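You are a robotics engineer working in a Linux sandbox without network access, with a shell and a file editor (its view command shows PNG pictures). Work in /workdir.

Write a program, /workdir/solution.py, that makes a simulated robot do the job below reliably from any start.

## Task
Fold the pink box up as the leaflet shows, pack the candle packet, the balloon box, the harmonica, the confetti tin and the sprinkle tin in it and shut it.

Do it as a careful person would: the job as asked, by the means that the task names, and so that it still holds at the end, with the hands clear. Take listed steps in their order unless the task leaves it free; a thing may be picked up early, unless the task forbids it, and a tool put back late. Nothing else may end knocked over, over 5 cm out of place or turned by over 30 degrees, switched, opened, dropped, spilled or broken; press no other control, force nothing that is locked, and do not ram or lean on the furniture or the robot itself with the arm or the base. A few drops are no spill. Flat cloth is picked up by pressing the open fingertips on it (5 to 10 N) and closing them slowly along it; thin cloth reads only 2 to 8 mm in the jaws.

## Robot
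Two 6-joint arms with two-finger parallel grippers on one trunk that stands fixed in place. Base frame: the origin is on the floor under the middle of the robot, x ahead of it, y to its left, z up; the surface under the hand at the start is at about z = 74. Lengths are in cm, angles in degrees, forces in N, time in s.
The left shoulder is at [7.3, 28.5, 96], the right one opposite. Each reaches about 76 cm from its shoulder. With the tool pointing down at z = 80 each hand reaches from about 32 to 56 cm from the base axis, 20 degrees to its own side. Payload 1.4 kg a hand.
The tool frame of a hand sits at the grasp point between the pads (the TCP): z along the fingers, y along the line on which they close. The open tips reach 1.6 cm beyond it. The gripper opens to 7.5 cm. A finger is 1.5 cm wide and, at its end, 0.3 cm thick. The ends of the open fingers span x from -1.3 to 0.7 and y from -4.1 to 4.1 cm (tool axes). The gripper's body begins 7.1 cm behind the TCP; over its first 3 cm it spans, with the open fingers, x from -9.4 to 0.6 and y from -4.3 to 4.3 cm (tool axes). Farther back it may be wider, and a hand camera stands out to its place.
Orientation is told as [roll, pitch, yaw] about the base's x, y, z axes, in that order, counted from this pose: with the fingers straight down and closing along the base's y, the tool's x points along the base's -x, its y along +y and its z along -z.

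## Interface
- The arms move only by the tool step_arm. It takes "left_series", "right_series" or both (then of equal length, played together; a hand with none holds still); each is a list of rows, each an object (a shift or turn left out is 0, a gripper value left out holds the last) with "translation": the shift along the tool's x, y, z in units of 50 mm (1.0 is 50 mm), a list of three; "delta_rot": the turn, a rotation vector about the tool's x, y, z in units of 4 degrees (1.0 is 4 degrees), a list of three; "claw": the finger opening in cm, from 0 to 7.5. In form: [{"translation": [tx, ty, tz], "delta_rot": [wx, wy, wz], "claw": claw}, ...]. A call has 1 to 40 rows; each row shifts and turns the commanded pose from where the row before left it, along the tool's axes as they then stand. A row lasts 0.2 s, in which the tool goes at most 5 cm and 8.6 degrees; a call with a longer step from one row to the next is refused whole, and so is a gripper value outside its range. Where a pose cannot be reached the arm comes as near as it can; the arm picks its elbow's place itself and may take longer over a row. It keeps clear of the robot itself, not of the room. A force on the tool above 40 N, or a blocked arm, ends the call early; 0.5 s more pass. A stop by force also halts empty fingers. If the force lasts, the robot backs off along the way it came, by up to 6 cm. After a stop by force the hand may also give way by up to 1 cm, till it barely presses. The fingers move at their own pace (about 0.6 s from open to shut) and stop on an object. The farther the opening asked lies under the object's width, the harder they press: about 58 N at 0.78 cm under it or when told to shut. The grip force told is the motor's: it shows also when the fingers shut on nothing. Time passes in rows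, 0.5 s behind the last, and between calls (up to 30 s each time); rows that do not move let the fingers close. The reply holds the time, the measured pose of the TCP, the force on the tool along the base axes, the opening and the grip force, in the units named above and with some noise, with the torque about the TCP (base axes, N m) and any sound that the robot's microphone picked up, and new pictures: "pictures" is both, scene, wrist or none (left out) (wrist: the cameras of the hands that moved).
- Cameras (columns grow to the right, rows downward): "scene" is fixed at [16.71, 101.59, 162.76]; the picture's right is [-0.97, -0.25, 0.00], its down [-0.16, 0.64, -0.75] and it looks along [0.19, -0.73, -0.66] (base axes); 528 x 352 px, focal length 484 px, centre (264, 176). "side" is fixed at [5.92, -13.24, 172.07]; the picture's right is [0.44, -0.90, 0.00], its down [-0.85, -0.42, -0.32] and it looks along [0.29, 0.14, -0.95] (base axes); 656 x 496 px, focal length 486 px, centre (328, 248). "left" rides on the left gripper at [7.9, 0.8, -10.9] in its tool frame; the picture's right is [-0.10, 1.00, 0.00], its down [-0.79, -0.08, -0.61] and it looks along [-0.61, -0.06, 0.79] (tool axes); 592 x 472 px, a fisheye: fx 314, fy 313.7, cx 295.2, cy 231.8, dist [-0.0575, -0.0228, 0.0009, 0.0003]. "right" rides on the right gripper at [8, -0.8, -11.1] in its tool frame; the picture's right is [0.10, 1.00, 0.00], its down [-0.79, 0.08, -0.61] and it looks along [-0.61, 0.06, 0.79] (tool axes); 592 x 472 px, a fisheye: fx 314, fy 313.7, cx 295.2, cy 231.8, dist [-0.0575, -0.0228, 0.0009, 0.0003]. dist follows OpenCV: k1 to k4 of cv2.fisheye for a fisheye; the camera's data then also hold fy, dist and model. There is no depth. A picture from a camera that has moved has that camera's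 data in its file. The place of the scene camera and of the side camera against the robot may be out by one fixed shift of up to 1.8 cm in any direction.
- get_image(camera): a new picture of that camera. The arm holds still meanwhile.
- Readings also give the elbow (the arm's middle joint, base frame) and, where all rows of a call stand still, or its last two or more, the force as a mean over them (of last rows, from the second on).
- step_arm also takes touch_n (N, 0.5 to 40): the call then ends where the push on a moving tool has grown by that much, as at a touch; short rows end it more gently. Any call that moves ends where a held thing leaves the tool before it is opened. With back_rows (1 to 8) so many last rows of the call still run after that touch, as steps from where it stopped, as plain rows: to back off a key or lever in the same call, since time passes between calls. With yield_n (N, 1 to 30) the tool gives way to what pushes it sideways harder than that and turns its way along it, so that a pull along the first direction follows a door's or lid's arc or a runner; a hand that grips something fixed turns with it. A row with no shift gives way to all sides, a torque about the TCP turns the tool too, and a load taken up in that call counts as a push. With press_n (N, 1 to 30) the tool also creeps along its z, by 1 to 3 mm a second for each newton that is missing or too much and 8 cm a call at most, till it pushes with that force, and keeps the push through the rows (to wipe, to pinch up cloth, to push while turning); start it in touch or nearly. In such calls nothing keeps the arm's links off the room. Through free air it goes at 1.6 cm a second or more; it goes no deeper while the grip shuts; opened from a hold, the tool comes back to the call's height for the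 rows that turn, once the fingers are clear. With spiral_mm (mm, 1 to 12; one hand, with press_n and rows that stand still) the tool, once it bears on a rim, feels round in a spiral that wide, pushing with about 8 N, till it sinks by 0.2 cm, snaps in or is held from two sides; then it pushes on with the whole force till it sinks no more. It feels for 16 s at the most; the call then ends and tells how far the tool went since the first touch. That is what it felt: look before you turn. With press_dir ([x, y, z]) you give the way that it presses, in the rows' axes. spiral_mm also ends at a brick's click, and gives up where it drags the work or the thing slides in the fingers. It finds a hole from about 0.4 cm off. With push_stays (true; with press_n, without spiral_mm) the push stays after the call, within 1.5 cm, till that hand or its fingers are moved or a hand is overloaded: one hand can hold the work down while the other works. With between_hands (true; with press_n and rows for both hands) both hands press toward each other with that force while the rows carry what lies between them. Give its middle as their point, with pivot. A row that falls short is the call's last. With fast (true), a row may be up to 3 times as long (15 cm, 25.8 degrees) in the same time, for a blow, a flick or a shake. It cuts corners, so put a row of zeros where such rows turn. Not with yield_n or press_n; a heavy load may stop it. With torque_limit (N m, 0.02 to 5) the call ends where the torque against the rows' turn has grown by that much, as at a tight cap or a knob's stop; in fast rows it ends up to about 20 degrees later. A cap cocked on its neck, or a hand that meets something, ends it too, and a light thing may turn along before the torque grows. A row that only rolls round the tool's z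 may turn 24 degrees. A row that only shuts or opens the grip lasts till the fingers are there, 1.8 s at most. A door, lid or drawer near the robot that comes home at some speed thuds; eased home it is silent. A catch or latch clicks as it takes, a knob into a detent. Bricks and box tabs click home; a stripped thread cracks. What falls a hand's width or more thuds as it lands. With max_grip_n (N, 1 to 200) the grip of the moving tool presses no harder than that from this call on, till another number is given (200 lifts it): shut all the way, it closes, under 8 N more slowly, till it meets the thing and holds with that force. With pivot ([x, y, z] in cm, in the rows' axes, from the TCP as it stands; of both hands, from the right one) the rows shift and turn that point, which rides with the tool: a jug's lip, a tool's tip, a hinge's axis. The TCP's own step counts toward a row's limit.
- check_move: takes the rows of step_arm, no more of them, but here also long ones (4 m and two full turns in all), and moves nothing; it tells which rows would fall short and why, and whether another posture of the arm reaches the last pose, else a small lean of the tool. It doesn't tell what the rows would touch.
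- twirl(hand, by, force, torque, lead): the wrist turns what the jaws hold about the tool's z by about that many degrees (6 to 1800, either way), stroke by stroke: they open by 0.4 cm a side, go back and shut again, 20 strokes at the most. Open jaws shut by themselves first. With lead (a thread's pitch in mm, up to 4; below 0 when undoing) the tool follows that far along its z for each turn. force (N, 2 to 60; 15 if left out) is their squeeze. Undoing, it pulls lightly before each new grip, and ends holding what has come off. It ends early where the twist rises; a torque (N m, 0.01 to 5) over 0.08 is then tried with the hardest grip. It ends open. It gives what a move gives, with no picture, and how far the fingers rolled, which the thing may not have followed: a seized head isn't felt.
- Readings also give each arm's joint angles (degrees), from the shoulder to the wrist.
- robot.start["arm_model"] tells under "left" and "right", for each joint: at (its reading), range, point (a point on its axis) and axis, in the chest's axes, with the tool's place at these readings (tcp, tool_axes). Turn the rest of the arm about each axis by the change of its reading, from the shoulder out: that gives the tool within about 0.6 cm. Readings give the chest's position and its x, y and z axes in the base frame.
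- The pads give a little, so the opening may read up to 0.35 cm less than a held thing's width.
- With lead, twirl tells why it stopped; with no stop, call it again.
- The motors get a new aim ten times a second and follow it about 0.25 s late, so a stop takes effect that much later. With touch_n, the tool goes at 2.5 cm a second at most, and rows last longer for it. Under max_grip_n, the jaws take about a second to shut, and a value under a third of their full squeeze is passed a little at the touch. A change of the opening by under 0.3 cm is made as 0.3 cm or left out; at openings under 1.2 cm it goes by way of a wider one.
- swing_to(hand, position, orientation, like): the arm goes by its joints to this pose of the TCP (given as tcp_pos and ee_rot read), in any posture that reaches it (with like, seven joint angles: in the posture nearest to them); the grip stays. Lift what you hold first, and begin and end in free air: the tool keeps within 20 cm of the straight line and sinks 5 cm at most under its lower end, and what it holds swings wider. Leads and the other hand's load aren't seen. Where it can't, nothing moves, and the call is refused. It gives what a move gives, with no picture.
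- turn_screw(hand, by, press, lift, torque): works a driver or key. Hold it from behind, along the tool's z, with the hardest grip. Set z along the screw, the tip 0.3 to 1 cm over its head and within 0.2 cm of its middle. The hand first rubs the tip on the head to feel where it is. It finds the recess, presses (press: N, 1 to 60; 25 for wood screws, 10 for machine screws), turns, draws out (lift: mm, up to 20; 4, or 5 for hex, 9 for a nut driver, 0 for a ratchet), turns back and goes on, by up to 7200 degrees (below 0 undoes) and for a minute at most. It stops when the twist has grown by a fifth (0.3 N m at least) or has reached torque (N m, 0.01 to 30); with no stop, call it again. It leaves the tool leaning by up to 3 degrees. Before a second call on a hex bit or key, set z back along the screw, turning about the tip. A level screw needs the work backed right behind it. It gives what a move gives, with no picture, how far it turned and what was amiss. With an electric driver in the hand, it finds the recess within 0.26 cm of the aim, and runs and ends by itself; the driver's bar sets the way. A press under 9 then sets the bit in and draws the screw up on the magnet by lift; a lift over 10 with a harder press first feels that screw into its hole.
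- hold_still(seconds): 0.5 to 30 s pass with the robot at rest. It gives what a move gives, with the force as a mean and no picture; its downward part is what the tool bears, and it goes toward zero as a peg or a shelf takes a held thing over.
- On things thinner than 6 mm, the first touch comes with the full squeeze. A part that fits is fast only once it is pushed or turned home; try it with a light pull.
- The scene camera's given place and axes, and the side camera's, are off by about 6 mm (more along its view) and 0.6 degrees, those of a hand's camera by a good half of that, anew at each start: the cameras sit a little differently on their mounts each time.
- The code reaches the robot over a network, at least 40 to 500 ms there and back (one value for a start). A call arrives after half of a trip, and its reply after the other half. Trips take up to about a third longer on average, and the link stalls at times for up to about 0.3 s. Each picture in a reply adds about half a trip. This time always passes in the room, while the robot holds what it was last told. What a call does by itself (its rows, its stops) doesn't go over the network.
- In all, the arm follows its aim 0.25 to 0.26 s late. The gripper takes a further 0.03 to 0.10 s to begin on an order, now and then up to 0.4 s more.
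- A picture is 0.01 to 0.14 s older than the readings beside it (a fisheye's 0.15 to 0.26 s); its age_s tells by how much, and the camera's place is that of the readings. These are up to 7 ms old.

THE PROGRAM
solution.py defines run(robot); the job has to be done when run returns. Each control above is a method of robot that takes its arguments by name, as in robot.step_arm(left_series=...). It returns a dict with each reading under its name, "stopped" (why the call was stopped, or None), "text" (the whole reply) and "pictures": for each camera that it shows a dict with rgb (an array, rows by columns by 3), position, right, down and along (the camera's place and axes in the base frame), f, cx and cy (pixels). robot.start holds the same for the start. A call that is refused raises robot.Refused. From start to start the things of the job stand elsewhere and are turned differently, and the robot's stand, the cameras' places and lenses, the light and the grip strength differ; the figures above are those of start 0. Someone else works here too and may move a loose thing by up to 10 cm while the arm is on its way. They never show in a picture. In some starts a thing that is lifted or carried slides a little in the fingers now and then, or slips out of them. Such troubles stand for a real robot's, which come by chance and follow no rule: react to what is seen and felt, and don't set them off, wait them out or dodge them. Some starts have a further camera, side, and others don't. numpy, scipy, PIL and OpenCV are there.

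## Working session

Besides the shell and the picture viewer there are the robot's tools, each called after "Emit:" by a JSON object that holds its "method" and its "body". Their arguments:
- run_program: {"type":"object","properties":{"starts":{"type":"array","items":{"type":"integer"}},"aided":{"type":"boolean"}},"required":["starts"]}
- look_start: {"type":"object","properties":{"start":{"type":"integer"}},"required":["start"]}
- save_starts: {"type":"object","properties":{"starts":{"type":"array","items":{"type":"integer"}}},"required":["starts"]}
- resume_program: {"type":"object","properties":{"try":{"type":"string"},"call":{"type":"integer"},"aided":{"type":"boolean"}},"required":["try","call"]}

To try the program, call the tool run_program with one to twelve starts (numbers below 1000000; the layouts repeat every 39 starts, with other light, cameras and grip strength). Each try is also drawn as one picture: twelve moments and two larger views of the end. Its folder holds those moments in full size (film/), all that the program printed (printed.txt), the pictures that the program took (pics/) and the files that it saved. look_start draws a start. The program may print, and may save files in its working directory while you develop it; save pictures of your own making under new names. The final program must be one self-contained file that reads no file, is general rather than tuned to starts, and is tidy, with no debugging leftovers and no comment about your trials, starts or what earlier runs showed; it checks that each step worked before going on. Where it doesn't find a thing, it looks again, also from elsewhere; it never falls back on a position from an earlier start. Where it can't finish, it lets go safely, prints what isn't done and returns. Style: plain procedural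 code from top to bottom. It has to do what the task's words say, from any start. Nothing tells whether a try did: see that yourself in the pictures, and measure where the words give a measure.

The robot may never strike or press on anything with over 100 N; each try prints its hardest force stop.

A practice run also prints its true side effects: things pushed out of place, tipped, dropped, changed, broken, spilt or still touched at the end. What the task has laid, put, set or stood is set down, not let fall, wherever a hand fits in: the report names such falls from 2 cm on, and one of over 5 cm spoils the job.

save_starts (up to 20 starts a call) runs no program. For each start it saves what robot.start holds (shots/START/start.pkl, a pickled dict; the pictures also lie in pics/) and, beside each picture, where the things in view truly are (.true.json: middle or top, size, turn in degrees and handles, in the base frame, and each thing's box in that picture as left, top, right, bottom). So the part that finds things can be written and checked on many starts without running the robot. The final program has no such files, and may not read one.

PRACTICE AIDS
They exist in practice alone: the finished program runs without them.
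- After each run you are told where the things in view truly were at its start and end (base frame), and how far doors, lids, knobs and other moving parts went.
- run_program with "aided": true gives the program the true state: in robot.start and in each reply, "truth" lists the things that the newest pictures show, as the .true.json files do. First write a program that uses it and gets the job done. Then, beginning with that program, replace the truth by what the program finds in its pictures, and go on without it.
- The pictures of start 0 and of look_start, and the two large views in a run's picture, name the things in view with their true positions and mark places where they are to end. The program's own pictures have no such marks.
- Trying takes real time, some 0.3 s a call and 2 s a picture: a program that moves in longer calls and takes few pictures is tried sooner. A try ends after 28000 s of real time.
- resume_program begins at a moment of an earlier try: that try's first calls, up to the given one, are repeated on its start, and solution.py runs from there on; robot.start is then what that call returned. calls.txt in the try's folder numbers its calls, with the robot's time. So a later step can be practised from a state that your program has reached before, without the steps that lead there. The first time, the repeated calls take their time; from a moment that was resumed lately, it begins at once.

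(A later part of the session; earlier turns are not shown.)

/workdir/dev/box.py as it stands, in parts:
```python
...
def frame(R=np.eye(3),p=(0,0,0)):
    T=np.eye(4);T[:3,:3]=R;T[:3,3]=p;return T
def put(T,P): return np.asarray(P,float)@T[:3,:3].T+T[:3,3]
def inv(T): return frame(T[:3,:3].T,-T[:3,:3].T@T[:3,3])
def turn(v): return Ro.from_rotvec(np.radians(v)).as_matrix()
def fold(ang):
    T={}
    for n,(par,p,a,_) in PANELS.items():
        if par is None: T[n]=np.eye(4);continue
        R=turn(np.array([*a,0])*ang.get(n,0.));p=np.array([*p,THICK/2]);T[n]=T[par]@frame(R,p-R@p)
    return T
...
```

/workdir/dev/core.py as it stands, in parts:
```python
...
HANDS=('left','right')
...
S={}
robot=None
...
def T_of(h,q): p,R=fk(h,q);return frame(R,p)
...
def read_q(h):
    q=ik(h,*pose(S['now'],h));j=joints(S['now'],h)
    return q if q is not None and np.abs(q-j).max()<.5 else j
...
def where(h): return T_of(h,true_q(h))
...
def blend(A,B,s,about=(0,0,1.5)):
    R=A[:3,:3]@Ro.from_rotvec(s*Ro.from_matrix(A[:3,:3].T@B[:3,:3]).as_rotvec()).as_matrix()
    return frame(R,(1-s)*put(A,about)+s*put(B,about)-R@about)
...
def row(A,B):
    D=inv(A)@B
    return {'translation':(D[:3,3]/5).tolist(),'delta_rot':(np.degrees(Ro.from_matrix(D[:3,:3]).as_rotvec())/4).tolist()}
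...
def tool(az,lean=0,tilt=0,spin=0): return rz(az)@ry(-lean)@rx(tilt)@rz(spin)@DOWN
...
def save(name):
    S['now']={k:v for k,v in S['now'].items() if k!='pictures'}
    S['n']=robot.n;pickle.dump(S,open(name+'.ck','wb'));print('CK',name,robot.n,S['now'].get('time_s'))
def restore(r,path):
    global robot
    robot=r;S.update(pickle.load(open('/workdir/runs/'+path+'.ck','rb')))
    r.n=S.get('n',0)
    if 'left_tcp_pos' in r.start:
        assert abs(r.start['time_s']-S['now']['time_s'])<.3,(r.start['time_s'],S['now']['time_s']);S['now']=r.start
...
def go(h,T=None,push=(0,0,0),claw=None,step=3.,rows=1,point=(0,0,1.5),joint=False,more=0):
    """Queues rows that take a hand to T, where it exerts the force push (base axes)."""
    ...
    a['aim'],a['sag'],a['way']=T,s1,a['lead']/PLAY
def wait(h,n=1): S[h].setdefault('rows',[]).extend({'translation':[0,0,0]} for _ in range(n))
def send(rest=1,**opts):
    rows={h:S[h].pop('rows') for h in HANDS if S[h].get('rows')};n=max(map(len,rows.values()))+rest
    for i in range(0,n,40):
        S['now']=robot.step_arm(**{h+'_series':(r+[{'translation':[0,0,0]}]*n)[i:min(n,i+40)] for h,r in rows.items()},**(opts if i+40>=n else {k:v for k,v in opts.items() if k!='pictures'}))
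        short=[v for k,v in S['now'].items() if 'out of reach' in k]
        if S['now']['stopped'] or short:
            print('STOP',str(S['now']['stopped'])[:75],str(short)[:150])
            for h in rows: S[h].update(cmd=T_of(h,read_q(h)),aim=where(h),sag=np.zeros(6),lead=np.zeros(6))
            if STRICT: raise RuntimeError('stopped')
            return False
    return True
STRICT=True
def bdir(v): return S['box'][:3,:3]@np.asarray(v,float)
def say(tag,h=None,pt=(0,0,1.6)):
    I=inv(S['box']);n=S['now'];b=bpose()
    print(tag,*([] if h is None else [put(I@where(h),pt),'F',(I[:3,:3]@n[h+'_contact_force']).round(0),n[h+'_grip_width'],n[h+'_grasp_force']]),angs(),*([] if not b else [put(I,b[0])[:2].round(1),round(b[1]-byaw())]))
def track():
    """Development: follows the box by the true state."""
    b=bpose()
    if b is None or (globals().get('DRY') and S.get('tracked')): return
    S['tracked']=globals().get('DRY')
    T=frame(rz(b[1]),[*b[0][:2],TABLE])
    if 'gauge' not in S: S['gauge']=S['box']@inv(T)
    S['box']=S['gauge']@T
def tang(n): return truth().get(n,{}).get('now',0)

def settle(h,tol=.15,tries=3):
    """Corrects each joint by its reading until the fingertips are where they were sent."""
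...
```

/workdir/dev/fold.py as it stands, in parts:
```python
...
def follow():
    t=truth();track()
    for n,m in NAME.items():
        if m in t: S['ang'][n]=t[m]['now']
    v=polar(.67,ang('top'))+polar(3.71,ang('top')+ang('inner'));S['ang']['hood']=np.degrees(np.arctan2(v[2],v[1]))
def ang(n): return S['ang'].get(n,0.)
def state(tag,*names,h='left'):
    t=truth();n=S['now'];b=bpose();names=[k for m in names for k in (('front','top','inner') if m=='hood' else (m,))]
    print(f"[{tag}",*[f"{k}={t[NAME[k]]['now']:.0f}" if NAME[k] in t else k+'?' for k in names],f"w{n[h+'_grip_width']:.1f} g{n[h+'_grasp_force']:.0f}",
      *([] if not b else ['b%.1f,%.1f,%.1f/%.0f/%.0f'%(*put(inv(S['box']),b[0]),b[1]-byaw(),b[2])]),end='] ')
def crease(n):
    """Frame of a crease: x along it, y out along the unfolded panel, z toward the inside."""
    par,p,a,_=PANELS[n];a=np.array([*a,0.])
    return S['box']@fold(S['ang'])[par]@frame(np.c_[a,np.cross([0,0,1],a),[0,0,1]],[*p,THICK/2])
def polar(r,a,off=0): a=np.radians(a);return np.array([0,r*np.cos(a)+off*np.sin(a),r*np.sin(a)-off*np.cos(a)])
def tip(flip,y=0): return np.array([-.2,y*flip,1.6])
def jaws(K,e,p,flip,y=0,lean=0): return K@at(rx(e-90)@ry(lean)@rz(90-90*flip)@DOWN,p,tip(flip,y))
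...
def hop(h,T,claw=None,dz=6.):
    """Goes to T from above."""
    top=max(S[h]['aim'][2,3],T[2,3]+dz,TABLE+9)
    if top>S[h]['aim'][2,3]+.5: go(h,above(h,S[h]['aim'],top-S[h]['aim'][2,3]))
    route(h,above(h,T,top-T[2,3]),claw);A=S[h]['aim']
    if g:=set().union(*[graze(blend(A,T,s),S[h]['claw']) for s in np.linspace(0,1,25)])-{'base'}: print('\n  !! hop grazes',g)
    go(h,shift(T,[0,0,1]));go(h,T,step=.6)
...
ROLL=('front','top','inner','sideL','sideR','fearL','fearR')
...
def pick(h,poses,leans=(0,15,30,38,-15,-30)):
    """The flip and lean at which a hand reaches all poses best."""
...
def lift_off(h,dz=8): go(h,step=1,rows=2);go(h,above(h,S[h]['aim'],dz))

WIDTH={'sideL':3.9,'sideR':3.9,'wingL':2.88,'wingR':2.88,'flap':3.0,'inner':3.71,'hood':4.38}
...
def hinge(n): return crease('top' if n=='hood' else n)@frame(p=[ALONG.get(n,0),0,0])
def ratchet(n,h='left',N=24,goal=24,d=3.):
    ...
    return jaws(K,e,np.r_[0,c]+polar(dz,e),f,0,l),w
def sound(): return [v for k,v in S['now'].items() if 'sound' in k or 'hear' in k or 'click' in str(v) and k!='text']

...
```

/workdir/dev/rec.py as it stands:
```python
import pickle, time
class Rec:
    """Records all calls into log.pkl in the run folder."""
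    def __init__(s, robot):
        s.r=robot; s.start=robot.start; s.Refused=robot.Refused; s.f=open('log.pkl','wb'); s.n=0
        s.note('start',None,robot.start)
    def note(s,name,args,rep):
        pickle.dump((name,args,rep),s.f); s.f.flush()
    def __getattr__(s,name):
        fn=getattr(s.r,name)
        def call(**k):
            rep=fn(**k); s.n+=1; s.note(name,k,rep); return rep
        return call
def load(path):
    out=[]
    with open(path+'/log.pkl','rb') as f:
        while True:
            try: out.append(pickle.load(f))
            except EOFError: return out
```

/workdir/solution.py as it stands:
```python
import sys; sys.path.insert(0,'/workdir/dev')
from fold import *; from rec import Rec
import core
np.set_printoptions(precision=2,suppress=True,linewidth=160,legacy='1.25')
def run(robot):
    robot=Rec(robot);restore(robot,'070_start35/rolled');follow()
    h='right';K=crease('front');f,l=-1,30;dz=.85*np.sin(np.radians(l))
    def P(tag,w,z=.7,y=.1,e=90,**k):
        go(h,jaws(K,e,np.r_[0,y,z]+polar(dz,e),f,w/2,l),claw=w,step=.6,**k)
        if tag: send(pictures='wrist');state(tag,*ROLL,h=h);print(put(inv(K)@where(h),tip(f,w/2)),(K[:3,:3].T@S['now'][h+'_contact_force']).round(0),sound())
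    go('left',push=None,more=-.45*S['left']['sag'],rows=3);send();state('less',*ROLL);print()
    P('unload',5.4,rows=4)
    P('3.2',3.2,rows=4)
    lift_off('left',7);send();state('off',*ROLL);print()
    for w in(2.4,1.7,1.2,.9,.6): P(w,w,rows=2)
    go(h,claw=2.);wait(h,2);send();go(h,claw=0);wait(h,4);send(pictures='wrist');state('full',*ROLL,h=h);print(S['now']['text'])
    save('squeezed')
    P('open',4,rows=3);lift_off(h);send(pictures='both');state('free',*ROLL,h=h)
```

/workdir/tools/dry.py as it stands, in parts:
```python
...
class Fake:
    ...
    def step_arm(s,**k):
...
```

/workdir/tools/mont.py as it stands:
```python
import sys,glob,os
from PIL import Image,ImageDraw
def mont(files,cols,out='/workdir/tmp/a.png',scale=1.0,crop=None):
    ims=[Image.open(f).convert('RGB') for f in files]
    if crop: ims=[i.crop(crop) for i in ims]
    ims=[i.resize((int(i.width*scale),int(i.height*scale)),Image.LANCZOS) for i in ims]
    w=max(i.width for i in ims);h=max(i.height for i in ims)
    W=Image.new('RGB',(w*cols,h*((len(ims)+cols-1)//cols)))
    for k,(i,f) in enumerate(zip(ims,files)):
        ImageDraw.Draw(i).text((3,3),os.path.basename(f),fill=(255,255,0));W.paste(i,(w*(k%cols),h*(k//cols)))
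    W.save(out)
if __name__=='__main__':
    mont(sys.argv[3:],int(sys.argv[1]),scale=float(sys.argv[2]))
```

Emit:
{"method": "resume_program", "body": {"try": "070_start35", "call": 240, "aided": true}}

```text
start 35: the program crashed; ended at 699 s after 3 calls; force stops 0; side effects: bd box is still touched; bd box front is still touched; bd box inner is still touched; picture: runs/072_start35/film.png
truly, at the start (base frame, cm): pink box middle [40.7, 4.7, 74.1], turned 14.0 degrees; candle packet middle [32.0, -19.2, 74.8], turned -130.0 degrees; pink box inside top [40.6, 4.9, 74.3], turned 14.0 degrees; balloon box middle [42.7, -21.8, 74.9], turned 4.0 degrees; harmonica middle [38.5, -31.6, 74.8], turned -1.0 degrees; confetti tin middle [59.4, -16.5, 74.8], turned 159.0 degrees; sprinkle tin middle [50.8, -19.1, 74.9], turned -72.0 degrees; pink box left side middle [29.4, 1.9, 74.1], turned to 0.0 degrees (shut 90.0, open 0.0); pink box left back ear middle [27.4, 10.2, 74.1], turned to 0.0 degrees (shut 90.0, open 0.0); pink box left front ear middle [31.6, -6.6, 74.1], turned to 0.0 degrees (shut 90.0, open 0.0); pink box back wall middle [38.6, 13.1, 74.1], turned to -0.0 degrees (shut 90.0, open 0.0); pink box front wall middle [42.8, -3.7, 74.1], turned to -0.0 degrees (shut 90.0, open 0.0); pink box left lid wing middle [26.2, 18.6, 74.1], turned to 0.0 degrees (shut 90.0, open 0.0); pink box wall top middle [43.3, -5.9, 74.1], turned to -0.0 degrees (shut 90.0, open 0.0); pink box inner wall middle [43.9, -8.1, 74.1], turned to 0.0 degrees (shut 90.0, open 0.0); pink box lid middle [36.6, 20.9, 74.1], turned to -0.0 degrees (shut 90.0, open 0.0)
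truly, at the end (base frame, cm): pink box middle [41.3, 14.9, 74.1], turned -4.0 degrees; candle packet middle [32.0, -19.2, 74.8], turned -130.0 degrees; pink box inside top [41.3, 15.1, 74.3], turned -4.0 degrees; balloon box middle [42.7, -21.8, 74.9], turned 4.0 degrees; harmonica middle [38.5, -31.6, 74.8], turned -1.0 degrees; confetti tin middle [59.4, -16.5, 74.8], turned 159.0 degrees; sprinkle tin middle [50.8, -19.1, 74.9], turned -72.0 degrees; pink box inner wall middle [41.0, 9.9, 76.6], turned to 56.3 degrees (shut 90.0, open 0.0); pink box front wall middle [40.9, 8.2, 76.1], turned to 87.4 degrees (shut 90.0, open 0.0); pink box wall top middle [40.9, 8.4, 78.1], turned to 88.9 degrees (shut 90.0, open 0.0); pink box right side middle [51.0, 14.3, 76.1], turned to 88.7 degrees (shut 90.0, open 0.0); pink box left front ear middle [33.6, 9.0, 76.1], turned to 89.3 degrees (shut 90.0, open 0.0); pink box left side middle [31.6, 15.5, 76.1], turned to 88.7 degrees (shut 90.0, open 0.0); pink box right back ear middle [49.6, 21.9, 76.1], turned to 56.8 degrees (shut 90.0, open 0.0); pink box back wall middle [41.8, 23.5, 74.1], turned to -0.0 degrees (shut 90.0, open 0.0); pink box left back ear middle [34.0, 22.8, 76.1], turned to 59.5 degrees (shut 90.0, open 0.0)
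truly, parts that move: pink box left side turns from 90 (shut) to 0 (open) degrees: 0 at the start, 0 to 88.7 on the way, 88.7 at the end; pink box left back ear turns from 90 (shut) to 0 (open) degrees: 0 at the start, 0 to 59.5 on the way, 59.5 at the end; pink box left front ear turns from 90 (shut) to 0 (open) degrees: 0 at the start, 0 to 89.3 on the way, 89.3 at the end; pink box back wall turns from 90 (shut) to 0 (open) degrees: -0 at the start, -0 to -0 on the way, -0 at the end; pink box front wall turns from 90 (shut) to 0 (open) degrees: -0 at the start, -0 to 87.4 on the way, 87.4 at the end; pink box left lid wing turns from 90 (shut) to 0 (open) degrees: 0 at the start, 0 to 0 on the way, 0 at the end; pink box wall top turns from 90 (shut) to 0 (open) degrees: -0 at the start, -0 to 88.9 on the way, 88.9 at the end; pink box inner wall turns from 90 (shut) to 0 (open) degrees: 0 at the start, 0 to 60.2 on the way, 56.3 at the end
[less front=87 top=85 inner=60 sideL=88 sideR=88 fearL=89 fearR? w0.0 g36 b0.4,0.4,0.1/1/0] 
[unload front=87 top=85 inner=56 sideL=88 sideR=88 fearL=89 fearR? w5.4 g1 b0.6,0.3,0.2/-0/0] [-0.32  0.29  0.81] [-2. -3. -0.] []
STOP stopped in row 5 (right hand): the held thing left the tool; the commanded  []
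Traceback (most recent call last):
  File "solution.py", line 13, in run
    P('3.2',3.2,rows=4)
    ~^^^^^^^^^^^^^^^^^^
  File "solution.py", line 10, in P
    if tag: send(pictures='wrist');state(tag,*ROLL,h=h);print(put(inv(K)@where(h),tip(f,w/2)),(K[:3,:3].T@S['now'][h+'_contact_force']).round(0),sound())
            ~~~~^^^^^^^^^^^^^^^^^^
  File "/workdir/dev/core.py", line 199, in send
    if STRICT: raise RuntimeError('stopped')
               ^^^^^^^^^^^^^^^^^^^^^^^^^^^^^
RuntimeError: stopped
```

```bash
cd /workdir && python - <<'E'
import sys; sys.path.insert(0,'dev')
import rec
L=rec.load('runs/072_start35')
n,a,r=L[-1]
print(r['stopped']);print(r['right_grip_width'],r['right_grasp_force'],[x.get('claw') for x in a['right_series']])
E
```

```text
stopped in row 5 (right hand): the held thing left the tool; the commanded pose is now the measured one
3.14 4.4 [4.8500000000000005, 4.300000000000001, 3.75, 3.2, None]
```

```bash
cd /workdir && python - <<'E'
import sys; sys.path.insert(0,'dev')
import rec
L=rec.load('runs/072_start35')
for n,a,r in L: print(n,r['time_s'],r['left_tcp_pos'],r['left_contact_force'],r['right_tcp_pos'],r['right_contact_force'])
E
```

```text
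start 694.0 [46.65, 10.97, 77.91] [0.0, 10.9, 5.3] [39.05, 11.31, 75.95] [0.1, -0.7, 21.1]
step_arm 696.0 [46.7, 11.17, 77.91] [-0.8, 3.4, 2.6] [39.05, 11.31, 75.95] [0.7, 0.3, 19.6]
step_arm 697.6 [46.71, 11.04, 78.03] [0.6, 2.5, 2.7] [39.9, 11.47, 76.82] [1.6, 2.8, -0.1]
step_arm 699.3 [46.74, 10.73, 77.95] [-1.3, 1.9, 2.5] [39.72, 10.37, 76.71] [0.5, 1.7, 0.7]
```

```bash
cd /workdir && python - <<'E'
import sys,glob; sys.path.insert(0,'dev')
import rec,numpy as np
for d in sorted(glob.glob('runs/*'))[30:]:
    try: L=rec.load(d)
    except Exception as e: continue
    for i,(n,a,r) in enumerate(L):
        if r.get('stopped') and a:
            hs=[k for k in a if 'series' in k]
            f=lambda r:[np.round(r[h+'_contact_force']).tolist() for h in('left','right')]
            prev=[x[2] for x in L[:i] if 'left_contact_force' in x[2]]
            nxt=[x[2] for x in L[i+1:] if 'left_contact_force' in x[2]]
            if prev and 'left_contact_force' in prev[-1]: print(d,i,hs,r['stopped'][:60],f(prev[-1]),f(r),f(nxt[0]) if nxt else '')
E
```

```text
runs/039_start35 3 ['left_series'] stopped in row 30 (left hand): the force on the tool passed  [[0.0, 0.0, 0.0], [0.0, 0.0, -0.0]] [[1.0, -1.0, -0.0], [0.0, 1.0, 0.0]] [[1.0, -0.0, -1.0], [0.0, 1.0, 1.0]]
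runs/051_start35 3 ['right_series'] stopped in row 8 (right hand): the held thing left the tool; [[2.0, 2.0, 2.0], [2.0, -1.0, -3.0]] [[1.0, 1.0, -2.0], [2.0, 1.0, -0.0]] [[0.0, 0.0, 0.0], [-0.0, 0.0, 2.0]]
runs/052_start35 1 ['left_series'] stopped in row 24 (right hand): the force on the tool passed [[1.0, 0.0, -0.0], [-3.0, -1.0, 24.0]] [[2.0, 1.0, 1.0], [1.0, 1.0, 1.0]] [[7.0, 26.0, 26.0], [-4.0, 4.0, 26.0]]
runs/052_start35 3 ['left_series'] stopped in row 5 (left hand): the force on the tool passed i [[7.0, 26.0, 26.0], [-4.0, 4.0, 26.0]] [[1.0, 2.0, 3.0], [-1.0, -1.0, 4.0]] [[2.0, 3.0, 2.0], [-1.0, -1.0, 4.0]]
runs/052_start35 4 ['left_series'] stopped in row 28 (left hand): the force on the tool passed  [[1.0, 2.0, 3.0], [-1.0, -1.0, 4.0]] [[2.0, 3.0, 2.0], [-1.0, -1.0, 4.0]] [[-2.0, -0.0, 0.0], [-0.0, -1.0, 1.0]]
runs/054_start35 29 ['right_series'] stopped in row 5 (right hand): the held thing left the tool; [[4.0, 1.0, 18.0], [-8.0, -7.0, 27.0]] [[2.0, -1.0, 0.0], [-1.0, -1.0, 2.0]] 
runs/055_start35 14 ['right_series'] stopped in row 2 (right hand): the held thing left the tool; [[4.0, 1.0, 19.0], [-2.0, -2.0, 7.0]] [[3.0, 0.0, -1.0], [-1.0, -2.0, 1.0]] 
runs/060_start35 17 ['right_series'] stopped in row 8 (right hand): the arm was blocked (hand on  [[-0.0, 0.0, 24.0], [0.0, 2.0, -0.0]] [[0.0, 0.0, -0.0], [-1.0, -0.0, 6.0]] 
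runs/064_start35 7 ['right_series'] stopped in row 3 (right hand): the arm was blocked (hand on  [[-1.0, 1.0, 23.0], [-0.0, -5.0, -2.0]] [[0.0, 0.0, 1.0], [0.0, 0.0, -0.0]] 
runs/065_start35 3 ['right_series'] stopped in row 8 (right hand): the force on the tool passed  [[0.0, 0.0, -0.0], [-2.0, -1.0, 1.0]] [[0.0, 0.0, 0.0], [-0.0, -0.0, 0.0]] [[0.0, -0.0, 0.0], [0.0, 1.0, -1.0]]
runs/065_start35 6 ['right_series'] stopped in row 5 (right hand): the force on the tool passed  [[-1.0, 0.0, 0.0], [-1.0, -1.0, 2.0]] [[-0.0, -1.0, 0.0], [0.0, -2.0, 3.0]] [[-0.0, 0.0, -0.0], [-2.0, -1.0, 2.0]]
runs/065_start35 9 ['right_series'] stopped in row 5 (right hand): the force on the tool passed  [[0.0, -0.0, -1.0], [-0.0, 0.0, 1.0]] [[-0.0, 0.0, -0.0], [-1.0, -2.0, 3.0]] [[0.0, -0.0, -0.0], [-1.0, -1.0, 2.0]]
runs/065_start35 12 ['right_series'] stopped in row 3 (right hand): the force on the tool passed  [[0.0, 1.0, -0.0], [0.0, -1.0, 1.0]] [[-0.0, -0.0, 0.0], [-1.0, -2.0, 5.0]] [[1.0, -0.0, 0.0], [-1.0, -2.0, 2.0]]
runs/066_start35 6 ['right_series'] stopped in row 9 (right hand): the arm was blocked (hand on  [[-1.0, 0.0, -1.0], [-2.0, -2.0, 23.0]] [[0.0, 1.0, -0.0], [-1.0, -3.0, 5.0]] [[0.0, -1.0, -0.0], [-2.0, -2.0, 6.0]]
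runs/066_start35 12 ['right_series'] stopped in row 3 (right hand): the arm was blocked (hand on  [[-0.0, -0.0, -0.0], [-1.0, 0.0, 14.0]] [[0.0, -0.0, -1.0], [1.0, 0.0, 1.0]] [[1.0, 0.0, -0.0], [-0.0, -0.0, 1.0]]
runs/066_start35 18 ['right_series'] stopped in row 4 (right hand): the arm was blocked (hand on  [[-0.0, -0.0, -0.0], [0.0, -5.0, 17.0]] [[-0.0, 0.0, -0.0], [0.0, 0.0, 1.0]] [[1.0, -0.0, 0.0], [-1.0, -0.0, 3.0]]
runs/067_start35 7 ['right_series'] stopped in row 6 (right hand): the arm was blocked (hand on  [[-1.0, 1.0, 23.0], [0.0, -5.0, -2.0]] [[1.0, 0.0, 1.0], [0.0, -0.0, -0.0]] 
runs/072_start35 3 ['right_series'] stopped in row 5 (right hand): the held thing left the tool; [[1.0, 2.0, 3.0], [2.0, 3.0, -0.0]] [[-1.0, 2.0, 2.0], [0.0, 2.0, 1.0]] 
```

```bash
cd /workdir && python - <<'E'
import re
s=open('dev/core.py').read()
old=s[s.index("def wait(h,n=1)"):s.index("STRICT=True")]
new='''def wait(h,n=1): S[h].setdefault('rows',[]).extend({'translation':[0,0,0]} for _ in range(n))
def row_pose(r): return frame(turn(4*np.array(r.get('delta_rot',[0,0,0.]))),5*np.array(r['translation'],float))
def send(rest=1,**opts):
    rows={h:S[h].pop('rows') for h in HANDS if S[h].get('rows')};n=max(map(len,rows.values()))+rest
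    rows={h:(r+[{'translation':[0,0,0]}]*n)[:n] for h,r in rows.items()}
    while rows:
        last=all(len(r)<=40 for r in rows.values())
        S['now']=robot.step_arm(**{h+'_series':r[:40] for h,r in rows.items()},**{k:v for k,v in opts.items() if last or k!='pictures'})
        why=S['now']['stopped'];short=[v for k,v in S['now'].items() if 'out of reach' in k]
        if why and 'left the tool' in why and not short:
            k=int(why.split()[3]);again={};print('(slip)',end='')
            for h in HANDS:
                later=rows.get(h,[])[k:];C=S[h]['cmd'];A=T_of(h,read_q(h))
                for r in later[::-1]: C=C@inv(row_pose(r))
                if h in rows or np.abs(S[h].get('sag',0)).max()>.3:
                    way=[blend(A,C,s,(0,0,0)) for s in np.linspace(0,1,5)];again[h]=[row(a,b) for a,b in zip(way,way[1:])]+later
                    claws=[r['claw'] for r in rows.get(h,[])[:k] if 'claw' in r]
                    if claws: again[h][3]['claw']=claws[-1]
                else: S[h]['cmd']=A
            n=max(map(len,again.values()))+1;rows={h:(r+[{'translation':[0,0,0]}]*n)[:n] for h,r in again.items()};continue
        if why or short:
            print('STOP',str(why)[:75],str(short)[:150])
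            for h in (HANDS if why else rows): S[h].update(cmd=T_of(h,read_q(h)),aim=where(h),sag=np.zeros(6),lead=np.zeros(6))
            if STRICT: raise RuntimeError('stopped')
            return False
        rows={h:r[40:] for h,r in rows.items() if not last}
    return True
'''
open('dev/core.py','w').write(s.replace(old,new))
E
python tools/dry.py 2>&1 | grep -E '!!|Error|line'
```

```text
  !! call 2 {'body right': {'fearL', 'inner', 'front', 'top'}}
```

Emit:
{"method": "resume_program", "body": {"try": "070_start35", "call": 240, "aided": true}}

```text
start 35: the program ran to its end; ended at 725 s after 18 calls; force stops 0; side effects: bd box front is still touched; bd box inner is still touched; picture: runs/073_start35/film.png
truly, at the start (base frame, cm): pink box middle [40.7, 4.7, 74.1], turned 14.0 degrees; candle packet middle [32.0, -19.2, 74.8], turned -130.0 degrees; pink box inside top [40.6, 4.9, 74.3], turned 14.0 degrees; balloon box middle [42.7, -21.8, 74.9], turned 4.0 degrees; harmonica middle [38.5, -31.6, 74.8], turned -1.0 degrees; confetti tin middle [59.4, -16.5, 74.8], turned 159.0 degrees; sprinkle tin middle [50.8, -19.1, 74.9], turned -72.0 degrees; pink box left side middle [29.4, 1.9, 74.1], turned to 0.0 degrees (shut 90.0, open 0.0); pink box left back ear middle [27.4, 10.2, 74.1], turned to 0.0 degrees (shut 90.0, open 0.0); pink box left front ear middle [31.6, -6.6, 74.1], turned to 0.0 degrees (shut 90.0, open 0.0); pink box back wall middle [38.6, 13.1, 74.1], turned to -0.0 degrees (shut 90.0, open 0.0); pink box front wall middle [42.8, -3.7, 74.1], turned to -0.0 degrees (shut 90.0, open 0.0); pink box left lid wing middle [26.2, 18.6, 74.1], turned to 0.0 degrees (shut 90.0, open 0.0); pink box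 wall top middle [43.3, -5.9, 74.1], turned to -0.0 degrees (shut 90.0, open 0.0); pink box inner wall middle [43.9, -8.1, 74.1], turned to 0.0 degrees (shut 90.0, open 0.0); pink box lid middle [36.6, 20.9, 74.1], turned to -0.0 degrees (shut 90.0, open 0.0)
truly, at the end (base frame, cm): pink box middle [39.2, 14.6, 79.7], turned -3.0 degrees; candle packet middle [32.0, -19.2, 74.8], turned -130.0 degrees; pink box inside top [39.2, 14.8, 79.9], turned -3.0 degrees; balloon box middle [42.7, -21.8, 74.9], turned 4.0 degrees; harmonica middle [38.5, -31.6, 74.8], turned -1.0 degrees; confetti tin middle [59.4, -16.5, 74.8], turned 159.0 degrees; sprinkle tin middle [50.8, -19.1, 74.9], turned -72.0 degrees; pink box inner wall middle [40.2, 10.2, 84.0], turned to 67.6 degrees (shut 90.0, open 0.0); pink box front wall middle [39.7, 8.0, 82.6], turned to 82.3 degrees (shut 90.0, open 0.0); pink box wall top middle [40.3, 8.3, 84.7], turned to 48.8 degrees (shut 90.0, open 0.0); pink box right front ear middle [47.0, 8.2, 80.7], turned to 88.0 degrees (shut 90.0, open 0.0); pink box right side middle [49.3, 14.4, 78.9], turned to 82.4 degrees (shut 90.0, open 0.0); pink box left front ear middle [32.6, 8.9, 84.9], turned to 88.0 degrees (shut 90.0, open 0.0); pink box left side middle [30.2, 15.3, 84.3], turned to 82.4 degrees (shut 90.0, open 0.0); pink box right back ear middle [47.6, 22.0, 78.5], turned to 56.8 degrees (shut 90.0, open 0.0); pink box back wall middle [39.3, 23.1, 78.6], turned to 2.4 degrees (shut 90.0, open 0.0)
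truly, parts that move: pink box left side turns from 90 (shut) to 0 (open) degrees: 0 at the start, 0 to 88.7 on the way, 82.4 at the end; pink box left back ear turns from 90 (shut) to 0 (open) degrees: 0 at the start, 0 to 59.5 on the way, 59.5 at the end; pink box left front ear turns from 90 (shut) to 0 (open) degrees: 0 at the start, 0 to 89.8 on the way, 88 at the end; pink box back wall turns from 90 (shut) to 0 (open) degrees: -0 at the start, -0.2 to 2.4 on the way, 2.4 at the end; pink box front wall turns from 90 (shut) to 0 (open) degrees: -0 at the start, -0 to 89.9 on the way, 82.3 at the end; pink box left lid wing turns from 90 (shut) to 0 (open) degrees: 0 at the start, 0 to 0 on the way, 0 at the end; pink box wall top turns from 90 (shut) to 0 (open) degrees: -0 at the start, -0 to 89.1 on the way, 48.8 at the end; pink box inner wall turns from 90 (shut) to 0 (open) degrees: 0 at the start, 0 to 109.8 on the way, 67.6 at the end
[less front=87 top=85 inner=60 sideL=88 sideR=88 fearL=89 fearR? w0.0 g36 b0.4,0.4,0.1/1/0] 
[unload front=87 top=85 inner=56 sideL=88 sideR=88 fearL=89 fearR? w5.4 g1 b0.6,0.3,0.2/-0/0] [-0.32  0.29  0.81] [-2. -3. -0.] []
(slip)[3.2 front=87 top=88 inner=57 sideL=89 sideR=89 fearL=89 fearR? w3.1 g4 b0.7,0.3,0.2/-2/0] [-0.2   0.33  0.7 ] [-1. -0. -0.] []
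[off front=87 top=88 inner=57 sideL=89 sideR=89 fearL=89 fearR? w0.0 g35 b0.7,0.3,0.2/-1/0] 
(slip)[2.4 front=88 top=89 inner=70 sideL=89 sideR=89 fearL=89 fearR? w2.2 g4 b0.3,0.4,0.2/1/0] [-0.11  0.12  0.84] [-1. -3. -1.] []
(slip)[1.7 front=89 top=76 inner=93 sideL=88 sideR=88 fearL=89 fearR? w1.6 g9 b0.2,0.6,0.3/1/1] [-0.07 -0.08  0.95] [-0. -1. -1.] []
(slip)[1.2 front=90 top=71 inner=106 sideL=88 sideR=88 fearL=90 fearR? w1.1 g7 b0.2,0.7,0.2/1/1] [-0.04 -0.18  0.87] [-1. -2. -1.] []
(slip)[0.9 front=90 top=72 inner=109 sideL=88 sideR=88 fearL=90 fearR? w0.8 g53 b-0.0,0.3,0.2/1/0] [0.11 0.14 0.77] [ 1. -1. -0.] []
[0.6 front=90 top=72 inner=109 sideL=88 sideR=88 fearL=90 fearR? w0.9 g26 b-0.0,0.2,0.2/1/0] [0.12 0.13 0.75] [-1. -1. -0.] []
[full front=90 top=70 inner=110 sideL=88 sideR=88 fearL=90 fearR? w0.8 g53 b-0.1,0.0,0.2/1/0] time_s: 720.8
left_tcp_pos: [46.68, 11.71, 83.6]
left_ee_rot: [-50.6, 5.1, 2.3]
left_contact_force: [0.3, -0.2, -0.6]
left_mean force: [0.2, 0.06, 0.08]
left_moment: [0.02, -0.01, 0.02]
left_grip_width: 0.0
left_grasp_force: 35.2
left_joint angles: [6.6, 51.2, 0.0, 79.5, 43.6, 39.5, 13.9]
left_elbow: [28.41, 27.41, 112.51]
right_tcp_pos: [39.34, 9.07, 76.79]
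right_ee_rot: [1.8, -30.1, 0.1]
right_contact_force: [0.3, 0.6, 0.4]
right_mean force: [0.1, 0.51, -0.16]
right_moment: [-0.01, 0.02, 0.02]
right_grip_width: 0.83
right_grasp_force: 53.0
right_joint angles: [53.2, 53.0, 0.0, 78.0, 28.3, 112.5, 48.5]
right_elbow: [19.79, -11.5, 111.89]
right joints allow a turn about the tool's z of: [70.0, -80.0]
chest position: [-0.01, 0.0, 95.99]
chest axes: [[1.0, 0.0, 0.0], [0.0, 1.0, 0.0], [0.0, 0.0, 1.0]]
stops so far: 3, the hardest at 40 N
CK squeezed 256 720.8
[open front=84 top=55 inner=67 sideL=84 sideR=84 fearL=88 fearR? w4.0 g1 b0.1,0.6,0.2/1/0] [-0.16  0.16  1.45] [0. 2. 1.] []
[free front=82 top=49 inner=68 sideL=82 sideR=82 fearL=88 fearR=88 w4.0 g3 b-1.4,-0.1,5.7/-1/18]
```

```bash
cd /workdir && cat > solution.py <<'E'
import sys; sys.path.insert(0,'/workdir/dev')
from fold import *; from rec import Rec
import core
np.set_printoptions(precision=2,suppress=True,linewidth=160,legacy='1.25')
def run(robot):
    robot=Rec(robot);restore(robot,'073_start35/squeezed');follow()
    h='right';K=crease('front');f,l=-1,30;dz=.85*np.sin(np.radians(l))
    def show(tag): state(tag,*ROLL,h=h);print(put(inv(K)@where(h),tip(f,.45)),(K[:3,:3].T@S['now'][h+'_contact_force']).round(0),sound())
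    go(h,claw=0);wait(h,3);send(max_grip_n=10,pictures='wrist');show('light')
    for N in(8,14,20,26):
        go(h,push=[0,0,-N],rows=3);send(pictures='wrist');show(N)
    print(S['now']['text'][-400:])
    save('wiped')
    go(h,rows=3);go(h,claw=1.6);wait(h,3);send(pictures='wrist');show('open')
E
python tools/dry.py 2>&1 | grep -E '!!|Error|line'
```

```text
  !! call 6 {'body right': {'top', 'fearL', 'front', 'inner'}}
```

Emit:
{"method": "resume_program", "body": {"try": "073_start35", "call": 256, "aided": true}}

```text
start 35: the program ran to its end; ended at 733 s after 6 calls; force stops 0; side effects: none; picture: runs/074_start35/film.png
truly, at the start (base frame, cm): pink box middle [40.7, 4.7, 74.1], turned 14.0 degrees; candle packet middle [32.0, -19.2, 74.8], turned -130.0 degrees; pink box inside top [40.6, 4.9, 74.3], turned 14.0 degrees; balloon box middle [42.7, -21.8, 74.9], turned 4.0 degrees; harmonica middle [38.5, -31.6, 74.8], turned -1.0 degrees; confetti tin middle [59.4, -16.5, 74.8], turned 159.0 degrees; sprinkle tin middle [50.8, -19.1, 74.9], turned -72.0 degrees; pink box left side middle [29.4, 1.9, 74.1], turned to 0.0 degrees (shut 90.0, open 0.0); pink box left back ear middle [27.4, 10.2, 74.1], turned to 0.0 degrees (shut 90.0, open 0.0); pink box left front ear middle [31.6, -6.6, 74.1], turned to 0.0 degrees (shut 90.0, open 0.0); pink box back wall middle [38.6, 13.1, 74.1], turned to -0.0 degrees (shut 90.0, open 0.0); pink box front wall middle [42.8, -3.7, 74.1], turned to -0.0 degrees (shut 90.0, open 0.0); pink box left lid wing middle [26.2, 18.6, 74.1], turned to 0.0 degrees (shut 90.0, open 0.0); pink box wall top middle [43.3, -5.9, 74.1], turned to -0.0 degrees (shut 90.0, open 0.0); pink box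 inner wall middle [43.9, -8.1, 74.1], turned to 0.0 degrees (shut 90.0, open 0.0); pink box lid middle [36.6, 20.9, 74.1], turned to -0.0 degrees (shut 90.0, open 0.0)
truly, at the end (base frame, cm): pink box middle [40.5, 14.7, 74.2], turned -1.0 degrees; candle packet middle [32.0, -19.2, 74.8], turned -130.0 degrees; pink box inside top [40.5, 14.9, 74.3], turned -1.0 degrees; balloon box middle [42.7, -21.8, 74.9], turned 4.0 degrees; harmonica middle [38.5, -31.6, 74.8], turned -1.0 degrees; confetti tin middle [59.4, -16.5, 74.8], turned 159.0 degrees; sprinkle tin middle [50.8, -19.1, 74.9], turned -72.0 degrees; pink box inner wall middle [40.5, 8.8, 76.3], turned to 100.0 degrees (shut 90.0, open 0.0); pink box front wall middle [40.5, 8.0, 76.1], turned to 89.3 degrees (shut 90.0, open 0.0); pink box wall top middle [40.5, 8.4, 78.1], turned to 78.8 degrees (shut 90.0, open 0.0); pink box left front ear middle [33.2, 8.5, 76.2], turned to 89.5 degrees (shut 90.0, open 0.0); pink box right side middle [50.3, 14.6, 76.1], turned to 88.1 degrees (shut 90.0, open 0.0); pink box left side middle [30.8, 14.8, 76.1], turned to 88.1 degrees (shut 90.0, open 0.0); pink box right back ear middle [48.5, 22.2, 76.1], turned to 56.8 degrees (shut 90.0, open 0.0); pink box back wall middle [40.6, 23.4, 74.2], turned to 0.0 degrees (shut 90.0, open 0.0); pink box left back ear middle [32.8, 22.3, 76.1], turned to 59.5 degrees (shut 90.0, open 0.0)
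truly, parts that move: pink box left side turns from 90 (shut) to 0 (open) degrees: 0 at the start, 0 to 88.7 on the way, 88.1 at the end; pink box left back ear turns from 90 (shut) to 0 (open) degrees: 0 at the start, 0 to 59.5 on the way, 59.5 at the end; pink box left front ear turns from 90 (shut) to 0 (open) degrees: 0 at the start, 0 to 89.8 on the way, 89.5 at the end; pink box back wall turns from 90 (shut) to 0 (open) degrees: -0 at the start, -0.2 to 0.9 on the way, 0 at the end; pink box front wall turns from 90 (shut) to 0 (open) degrees: -0 at the start, -0 to 89.9 on the way, 89.3 at the end; pink box left lid wing turns from 90 (shut) to 0 (open) degrees: 0 at the start, 0 to 0 on the way, 0 at the end; pink box wall top turns from 90 (shut) to 0 (open) degrees: -0 at the start, -0 to 89.1 on the way, 78.8 at the end; pink box inner wall turns from 90 (shut) to 0 (open) degrees: 0 at the start, 0 to 109.8 on the way, 100 at the end
[light front=90 top=70 inner=110 sideL=88 sideR=88 fearL=90 fearR? w0.9 g14 b0.4,0.4,0.2/1/0] [-0.31  0.02  0.78] [-1. -1. -1.] []
[8 front=90 top=71 inner=109 sideL=88 sideR=88 fearL=90 fearR? w0.9 g14 b0.4,0.4,0.2/1/0] [-0.06  0.07  0.55] [ 1. -1.  7.] []
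[14 front=90 top=72 inner=108 sideL=88 sideR=88 fearL=90 fearR? w0.9 g14 b0.4,0.4,0.2/1/0] [0.09 0.14 0.35] [ 1. -1. 13.] []
[20 front=90 top=78 inner=102 sideL=88 sideR=88 fearL=90 fearR? w0.9 g11 b0.4,0.4,0.2/1/0] [0.25 0.18 0.13] [ 0. -0. 19.] []
[26 front=90 top=79 inner=101 sideL=88 sideR=88 fearL=90 fearR? w0.9 g11 b0.4,0.4,0.2/1/0] [ 0.49  0.38 -0.16] [ 1. -0. 25.] []
7]
right_moment: [0.08, -0.19, -0.04]
right_grip_width: 0.93
right_grasp_force: 11.1
right_joint angles: [53.4, 53.9, 0.0, 78.3, 28.9, 111.5, 48.3]
right_elbow: [19.91, -11.3, 111.53]
right joints allow a turn about the tool's z of: [70.0, -170.0]
chest position: [-0.04, -0.01, 95.99]
chest axes: [[1.0, 0.0, 0.0003], [0.0, 1.0, 0.0001], [-0.0003, -0.0001, 1.0]]
stops so far: 3, the hardest at 40 N
CK wiped 261 730.0
[open front=89 top=79 inner=100 sideL=88 sideR=88 fearL=90 fearR? w1.6 g0 b0.4,0.4,0.2/1/0] [-0.58 -0.08  0.89] [ 1. -1. -1.] []
```

```bash
cd /workdir && python - <<'E'
import sys; sys.path.insert(0,'dev')
import rec
for d in('runs/073_start35','runs/074_start35'):
  L=rec.load(d);K=set()
  for n,a,r in L:
    for k in r:
        if k not in K and L[0][2].get(k) is None: print(d,k,str(r[k])[:200]);K.add(k)
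    if 'click' in r.get('text','').lower(): print('CLICK',[l for l in r['text'].split('\n') if 'click' in l.lower()])
E
python tools/mont.py 2 1.0 runs/074_start35/pics/*right.png | head; ls runs/074_start35/pics; python tools/mont.py 2 1.0 $(ls runs/074_start35/pics/*right.png | sed -n '1p;$p')
```

```text
runs/073_start35 stopped None
runs/073_start35 right joints allow a turn about the tool's z of [60.0, -170.0]
runs/073_start35 stopped in row 5 (right hand) the held thing left the tool; the commanded pose is now the measured one
runs/073_start35 stopped in row 3 (right hand) the held thing left the tool; the commanded pose is now the measured one
runs/074_start35 stopped None
322_right.json
322_right.png
323_right.json
323_right.png
324_right.json
324_right.png
325_right.json
325_right.png
326_right.json
326_right.png
327_right.json
327_right.png
329_right.json
329_right.png
```

View /workdir/tmp/a.png

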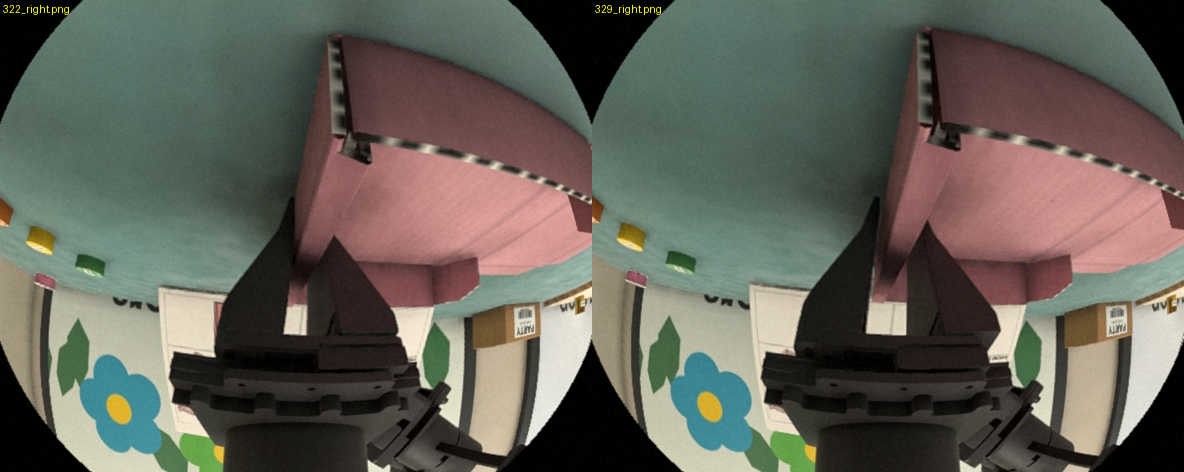

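```bash
cd /workdir && cat > solution.py <<'E'
import sys; sys.path.insert(0,'/workdir/dev')
from fold import *; from rec import Rec
import core
np.set_printoptions(precision=2,suppress=True,linewidth=160,legacy='1.25')
def run(robot):
    robot=Rec(robot);restore(robot,'074_start35/wiped');follow()
    h='right';K=crease('front')
    go(h,rows=3);go(h,claw=2.5);wait(h,3);lift_off(h,7);send(pictures='wrist',max_grip_n=200);state('open',*ROLL,h=h);follow()
    go(h,frame(tool(0),[30,-20,92]),joint=True);send()
    h='left';K=crease('front');Q=K@frame(rz(90),[0,-.45,3.92+.1])
    J=lambda z,f,l=0:jaws(Q,90,[0,0,z],f,0,l);f,l=pick(h,lambda f,l:[J(0,f,l)],(0,));print(f)
    hop(h,J(.6,f),claw=0);send(pictures='wrist');settle(h);go(h,J(0,f),step=.3);send();save('over')
    for N in(5,10,15,20,27,34):
        go(h,push=[0,0,-N],rows=3);send(pictures='wrist');state(N,*ROLL);print(put(inv(K)@where(h),tip(f)),(K[:3,:3].T@S['now'][h+'_contact_force']).round(0),[l for l in S['now']['text'].split('\n') if 'ound' in l or 'lick' in l])
    lift_off(h);send(pictures='both');state('free',*ROLL);save('locked')
E
python tools/dry.py 2>&1 | grep -E '!!|Error|line'
```

```text
  !! call 1 {'body right': {'fearL', 'front', 'inner', 'top'}}
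```

Emit:
{"method": "resume_program", "body": {"try": "074_start35", "call": 261, "aided": true}}

```text
start 35: the program ran to its end; ended at 760 s after 11 calls; force stops 0; side effects: none; picture: runs/075_start35/film.png
truly, at the start (base frame, cm): pink box middle [40.7, 4.7, 74.1], turned 14.0 degrees; candle packet middle [32.0, -19.2, 74.8], turned -130.0 degrees; pink box inside top [40.6, 4.9, 74.3], turned 14.0 degrees; balloon box middle [42.7, -21.8, 74.9], turned 4.0 degrees; harmonica middle [38.5, -31.6, 74.8], turned -1.0 degrees; confetti tin middle [59.4, -16.5, 74.8], turned 159.0 degrees; sprinkle tin middle [50.8, -19.1, 74.9], turned -72.0 degrees; pink box left side middle [29.4, 1.9, 74.1], turned to 0.0 degrees (shut 90.0, open 0.0); pink box left back ear middle [27.4, 10.2, 74.1], turned to 0.0 degrees (shut 90.0, open 0.0); pink box left front ear middle [31.6, -6.6, 74.1], turned to 0.0 degrees (shut 90.0, open 0.0); pink box back wall middle [38.6, 13.1, 74.1], turned to -0.0 degrees (shut 90.0, open 0.0); pink box front wall middle [42.8, -3.7, 74.1], turned to -0.0 degrees (shut 90.0, open 0.0); pink box left lid wing middle [26.2, 18.6, 74.1], turned to 0.0 degrees (shut 90.0, open 0.0); pink box wall top middle [43.3, -5.9, 74.1], turned to -0.0 degrees (shut 90.0, open 0.0); pink box inner wall middle [43.9, -8.1, 74.1], turned to 0.0 degrees (shut 90.0, open 0.0); pink box lid middle [36.6, 20.9, 74.1], turned to -0.0 degrees (shut 90.0, open 0.0)
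truly, at the end (base frame, cm): pink box middle [40.5, 14.7, 74.2], turned -1.0 degrees; candle packet middle [32.0, -19.2, 74.8], turned -130.0 degrees; pink box inside top [40.5, 14.9, 74.3], turned -1.0 degrees; balloon box middle [42.7, -21.8, 74.9], turned 4.0 degrees; harmonica middle [38.5, -31.6, 74.8], turned -1.0 degrees; confetti tin middle [59.4, -16.5, 74.8], turned 159.0 degrees; sprinkle tin middle [50.8, -19.1, 74.9], turned -72.0 degrees; pink box wall top middle [40.5, 8.4, 78.0], turned to 91.0 degrees (shut 90.0, open 0.0); pink box inner wall middle [40.5, 8.7, 76.1], turned to 87.9 degrees (shut 90.0, open 0.0); pink box front wall middle [40.5, 8.0, 76.1], turned to 89.2 degrees (shut 90.0, open 0.0); pink box left side middle [30.9, 14.8, 76.1], turned to 89.0 degrees (shut 90.0, open 0.0); pink box right side middle [50.2, 14.6, 76.1], turned to 89.0 degrees (shut 90.0, open 0.0); pink box left back ear middle [32.9, 22.3, 76.1], turned to 59.5 degrees (shut 90.0, open 0.0); pink box right back ear middle [48.4, 22.2, 76.1], turned to 56.8 degrees (shut 90.0, open 0.0); pink box back wall middle [40.6, 23.3, 74.2], turned to -0.0 degrees (shut 90.0, open 0.0); pink box lid middle [40.7, 31.4, 74.2], turned to 0.0 degrees (shut 90.0, open 0.0)
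truly, parts that move: pink box left side turns from 90 (shut) to 0 (open) degrees: 0 at the start, 0 to 89 on the way, 89 at the end; pink box left back ear turns from 90 (shut) to 0 (open) degrees: 0 at the start, 0 to 59.5 on the way, 59.5 at the end; pink box left front ear turns from 90 (shut) to 0 (open) degrees: 0 at the start, 0 to 89.6 on the way, 89.5 at the end; pink box back wall turns from 90 (shut) to 0 (open) degrees: -0 at the start, -0 to -0 on the way, -0 at the end; pink box front wall turns from 90 (shut) to 0 (open) degrees: -0 at the start, -0 to 89.9 on the way, 89.2 at the end; pink box left lid wing turns from 90 (shut) to 0 (open) degrees: 0 at the start, 0 to 0 on the way, 0 at the end; pink box wall top turns from 90 (shut) to 0 (open) degrees: -0 at the start, -0 to 91 on the way, 91 at the end; pink box inner wall turns from 90 (shut) to 0 (open) degrees: 0 at the start, 0 to 109.8 on the way, 87.9 at the end
[open front=89 top=78 inner=100 sideL=88 sideR=88 fearL=90 fearR? w2.5 g0 b0.4,0.4,0.2/1/0] 1
CK over 265 746.2
[5 front=89 top=81 inner=98 sideL=88 sideR=88 fearL=90 fearR? w0.0 g35 b0.4,0.4,0.2/1/0] [ 0.03 -0.41  4.05] [ 1. -0.  8.] ['heard: click, click']
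[10 front=89 top=81 inner=98 sideL=88 sideR=88 fearL=90 fearR? w0.0 g35 b0.4,0.4,0.2/1/0] [ 0.1  -0.35  3.99] [-0. -0. 14.] []
[15 front=89 top=82 inner=97 sideL=88 sideR=88 fearL=90 fearR? w0.0 g36 b0.4,0.4,0.2/1/0] [ 0.09 -0.37  3.92] [-2.  0. 16.] []
[20 front=89 top=87 inner=92 sideL=89 sideR=89 fearL=90 fearR? w0.0 g36 b0.4,0.4,0.2/1/0] [ 0.14 -0.41  3.81] [-1.  0. 20.] []
[27 front=89 top=91 inner=88 sideL=89 sideR=89 fearL=90 fearR? w0.0 g36 b0.4,0.4,0.2/1/0] [ 0.34 -0.53  3.57] [ 0. -0. 26.] []
[34 front=89 top=91 inner=88 sideL=89 sideR=89 fearL=90 fearR? w0.0 g35 b0.4,0.4,0.2/1/0] [ 0.54 -0.61  3.1 ] [-1.  0. 34.] []
[free front=89 top=91 inner=88 sideL=89 sideR=89 fearL=90 fearR? w0.0 g36 b0.4,0.4,0.2/1/0] CK locked 272 760.2
```

```bash
cd /workdir && python - <<'E'
s=open('dev/fold.py').read()
s=s.replace("def sound(): return [v for k,v in S['now'].items() if 'sound' in k or 'hear' in k or 'click' in str(v) and k!='text']","def sound(): return S['now'].get('heard','')")
s+='''

def roll_over(n,flip,h='left',N=24,d=4.,o=.7):
    W=WIDTH[n];K=hinge(n);th=ang(n)
    def P(phi,w,z=.07,N=N,lat=0,side=-1,**k): go(h,jaws(K,90+phi,[0,-d,z],flip,-w/2),push=K[:3,:3]@[0,-lat,-N],point=tip(flip,side*w/2),claw=w,**k)
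    def touch(a):
        v=polar(W,a,.13)[1:]+[d-.3,-.2];D=np.linalg.norm(v);phi=np.degrees(np.arctan2(v[1],v[0])-np.arcsin(o/D))
        if a<90+phi: return phi,np.sqrt(D*D-o*o)-.1
        v=polar(W-o,a,.13)[1:]+[d-.3,-.2]
        return np.degrees(np.arctan2(v[1],v[0])),np.linalg.norm(v)
    phi,w=touch(th);P(phi,7.5,1.5,N=0,step=2);send();settle(h);P(phi,7.5,N=0,step=.5);P(phi,7.5,step=.5,rows=4);P(phi,w,step=.5,rows=2,lat=3)
    for k,a in enumerate(np.linspace(th,180,13)[1:]):
        P(*touch(a),step=.9,lat=4*np.clip((150-a)/40,0,1))
        if k%2: send();state('%d/%d'%(a,touch(a)[0]),n,h=h)
    phi,w=touch(180);P(phi-3,w,N=16,side=1,rows=3);send();state('flat',n,h=h)
    P(phi,w,1,N=0,step=1);P(phi,w,5,N=0,step=1.5);send(pictures='wrist');state('rest',n,h=h);print();follow()
'''
open('dev/fold.py','w').write(s)
E
cat > solution.py <<'E'
import sys; sys.path.insert(0,'/workdir/dev')
from fold import *; from rec import Rec
import core
np.set_printoptions(precision=2,suppress=True,linewidth=160,legacy='1.25')
def run(robot):
    robot=Rec(robot);restore(robot,'075_start35/locked');follow()
    f=ratchet('flap');save('flap25');roll_over('flap',f);save('flap')
E
python tools/dry.py 2>&1 | grep -E '!!|Error|line'
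```

```text
(no output)
```

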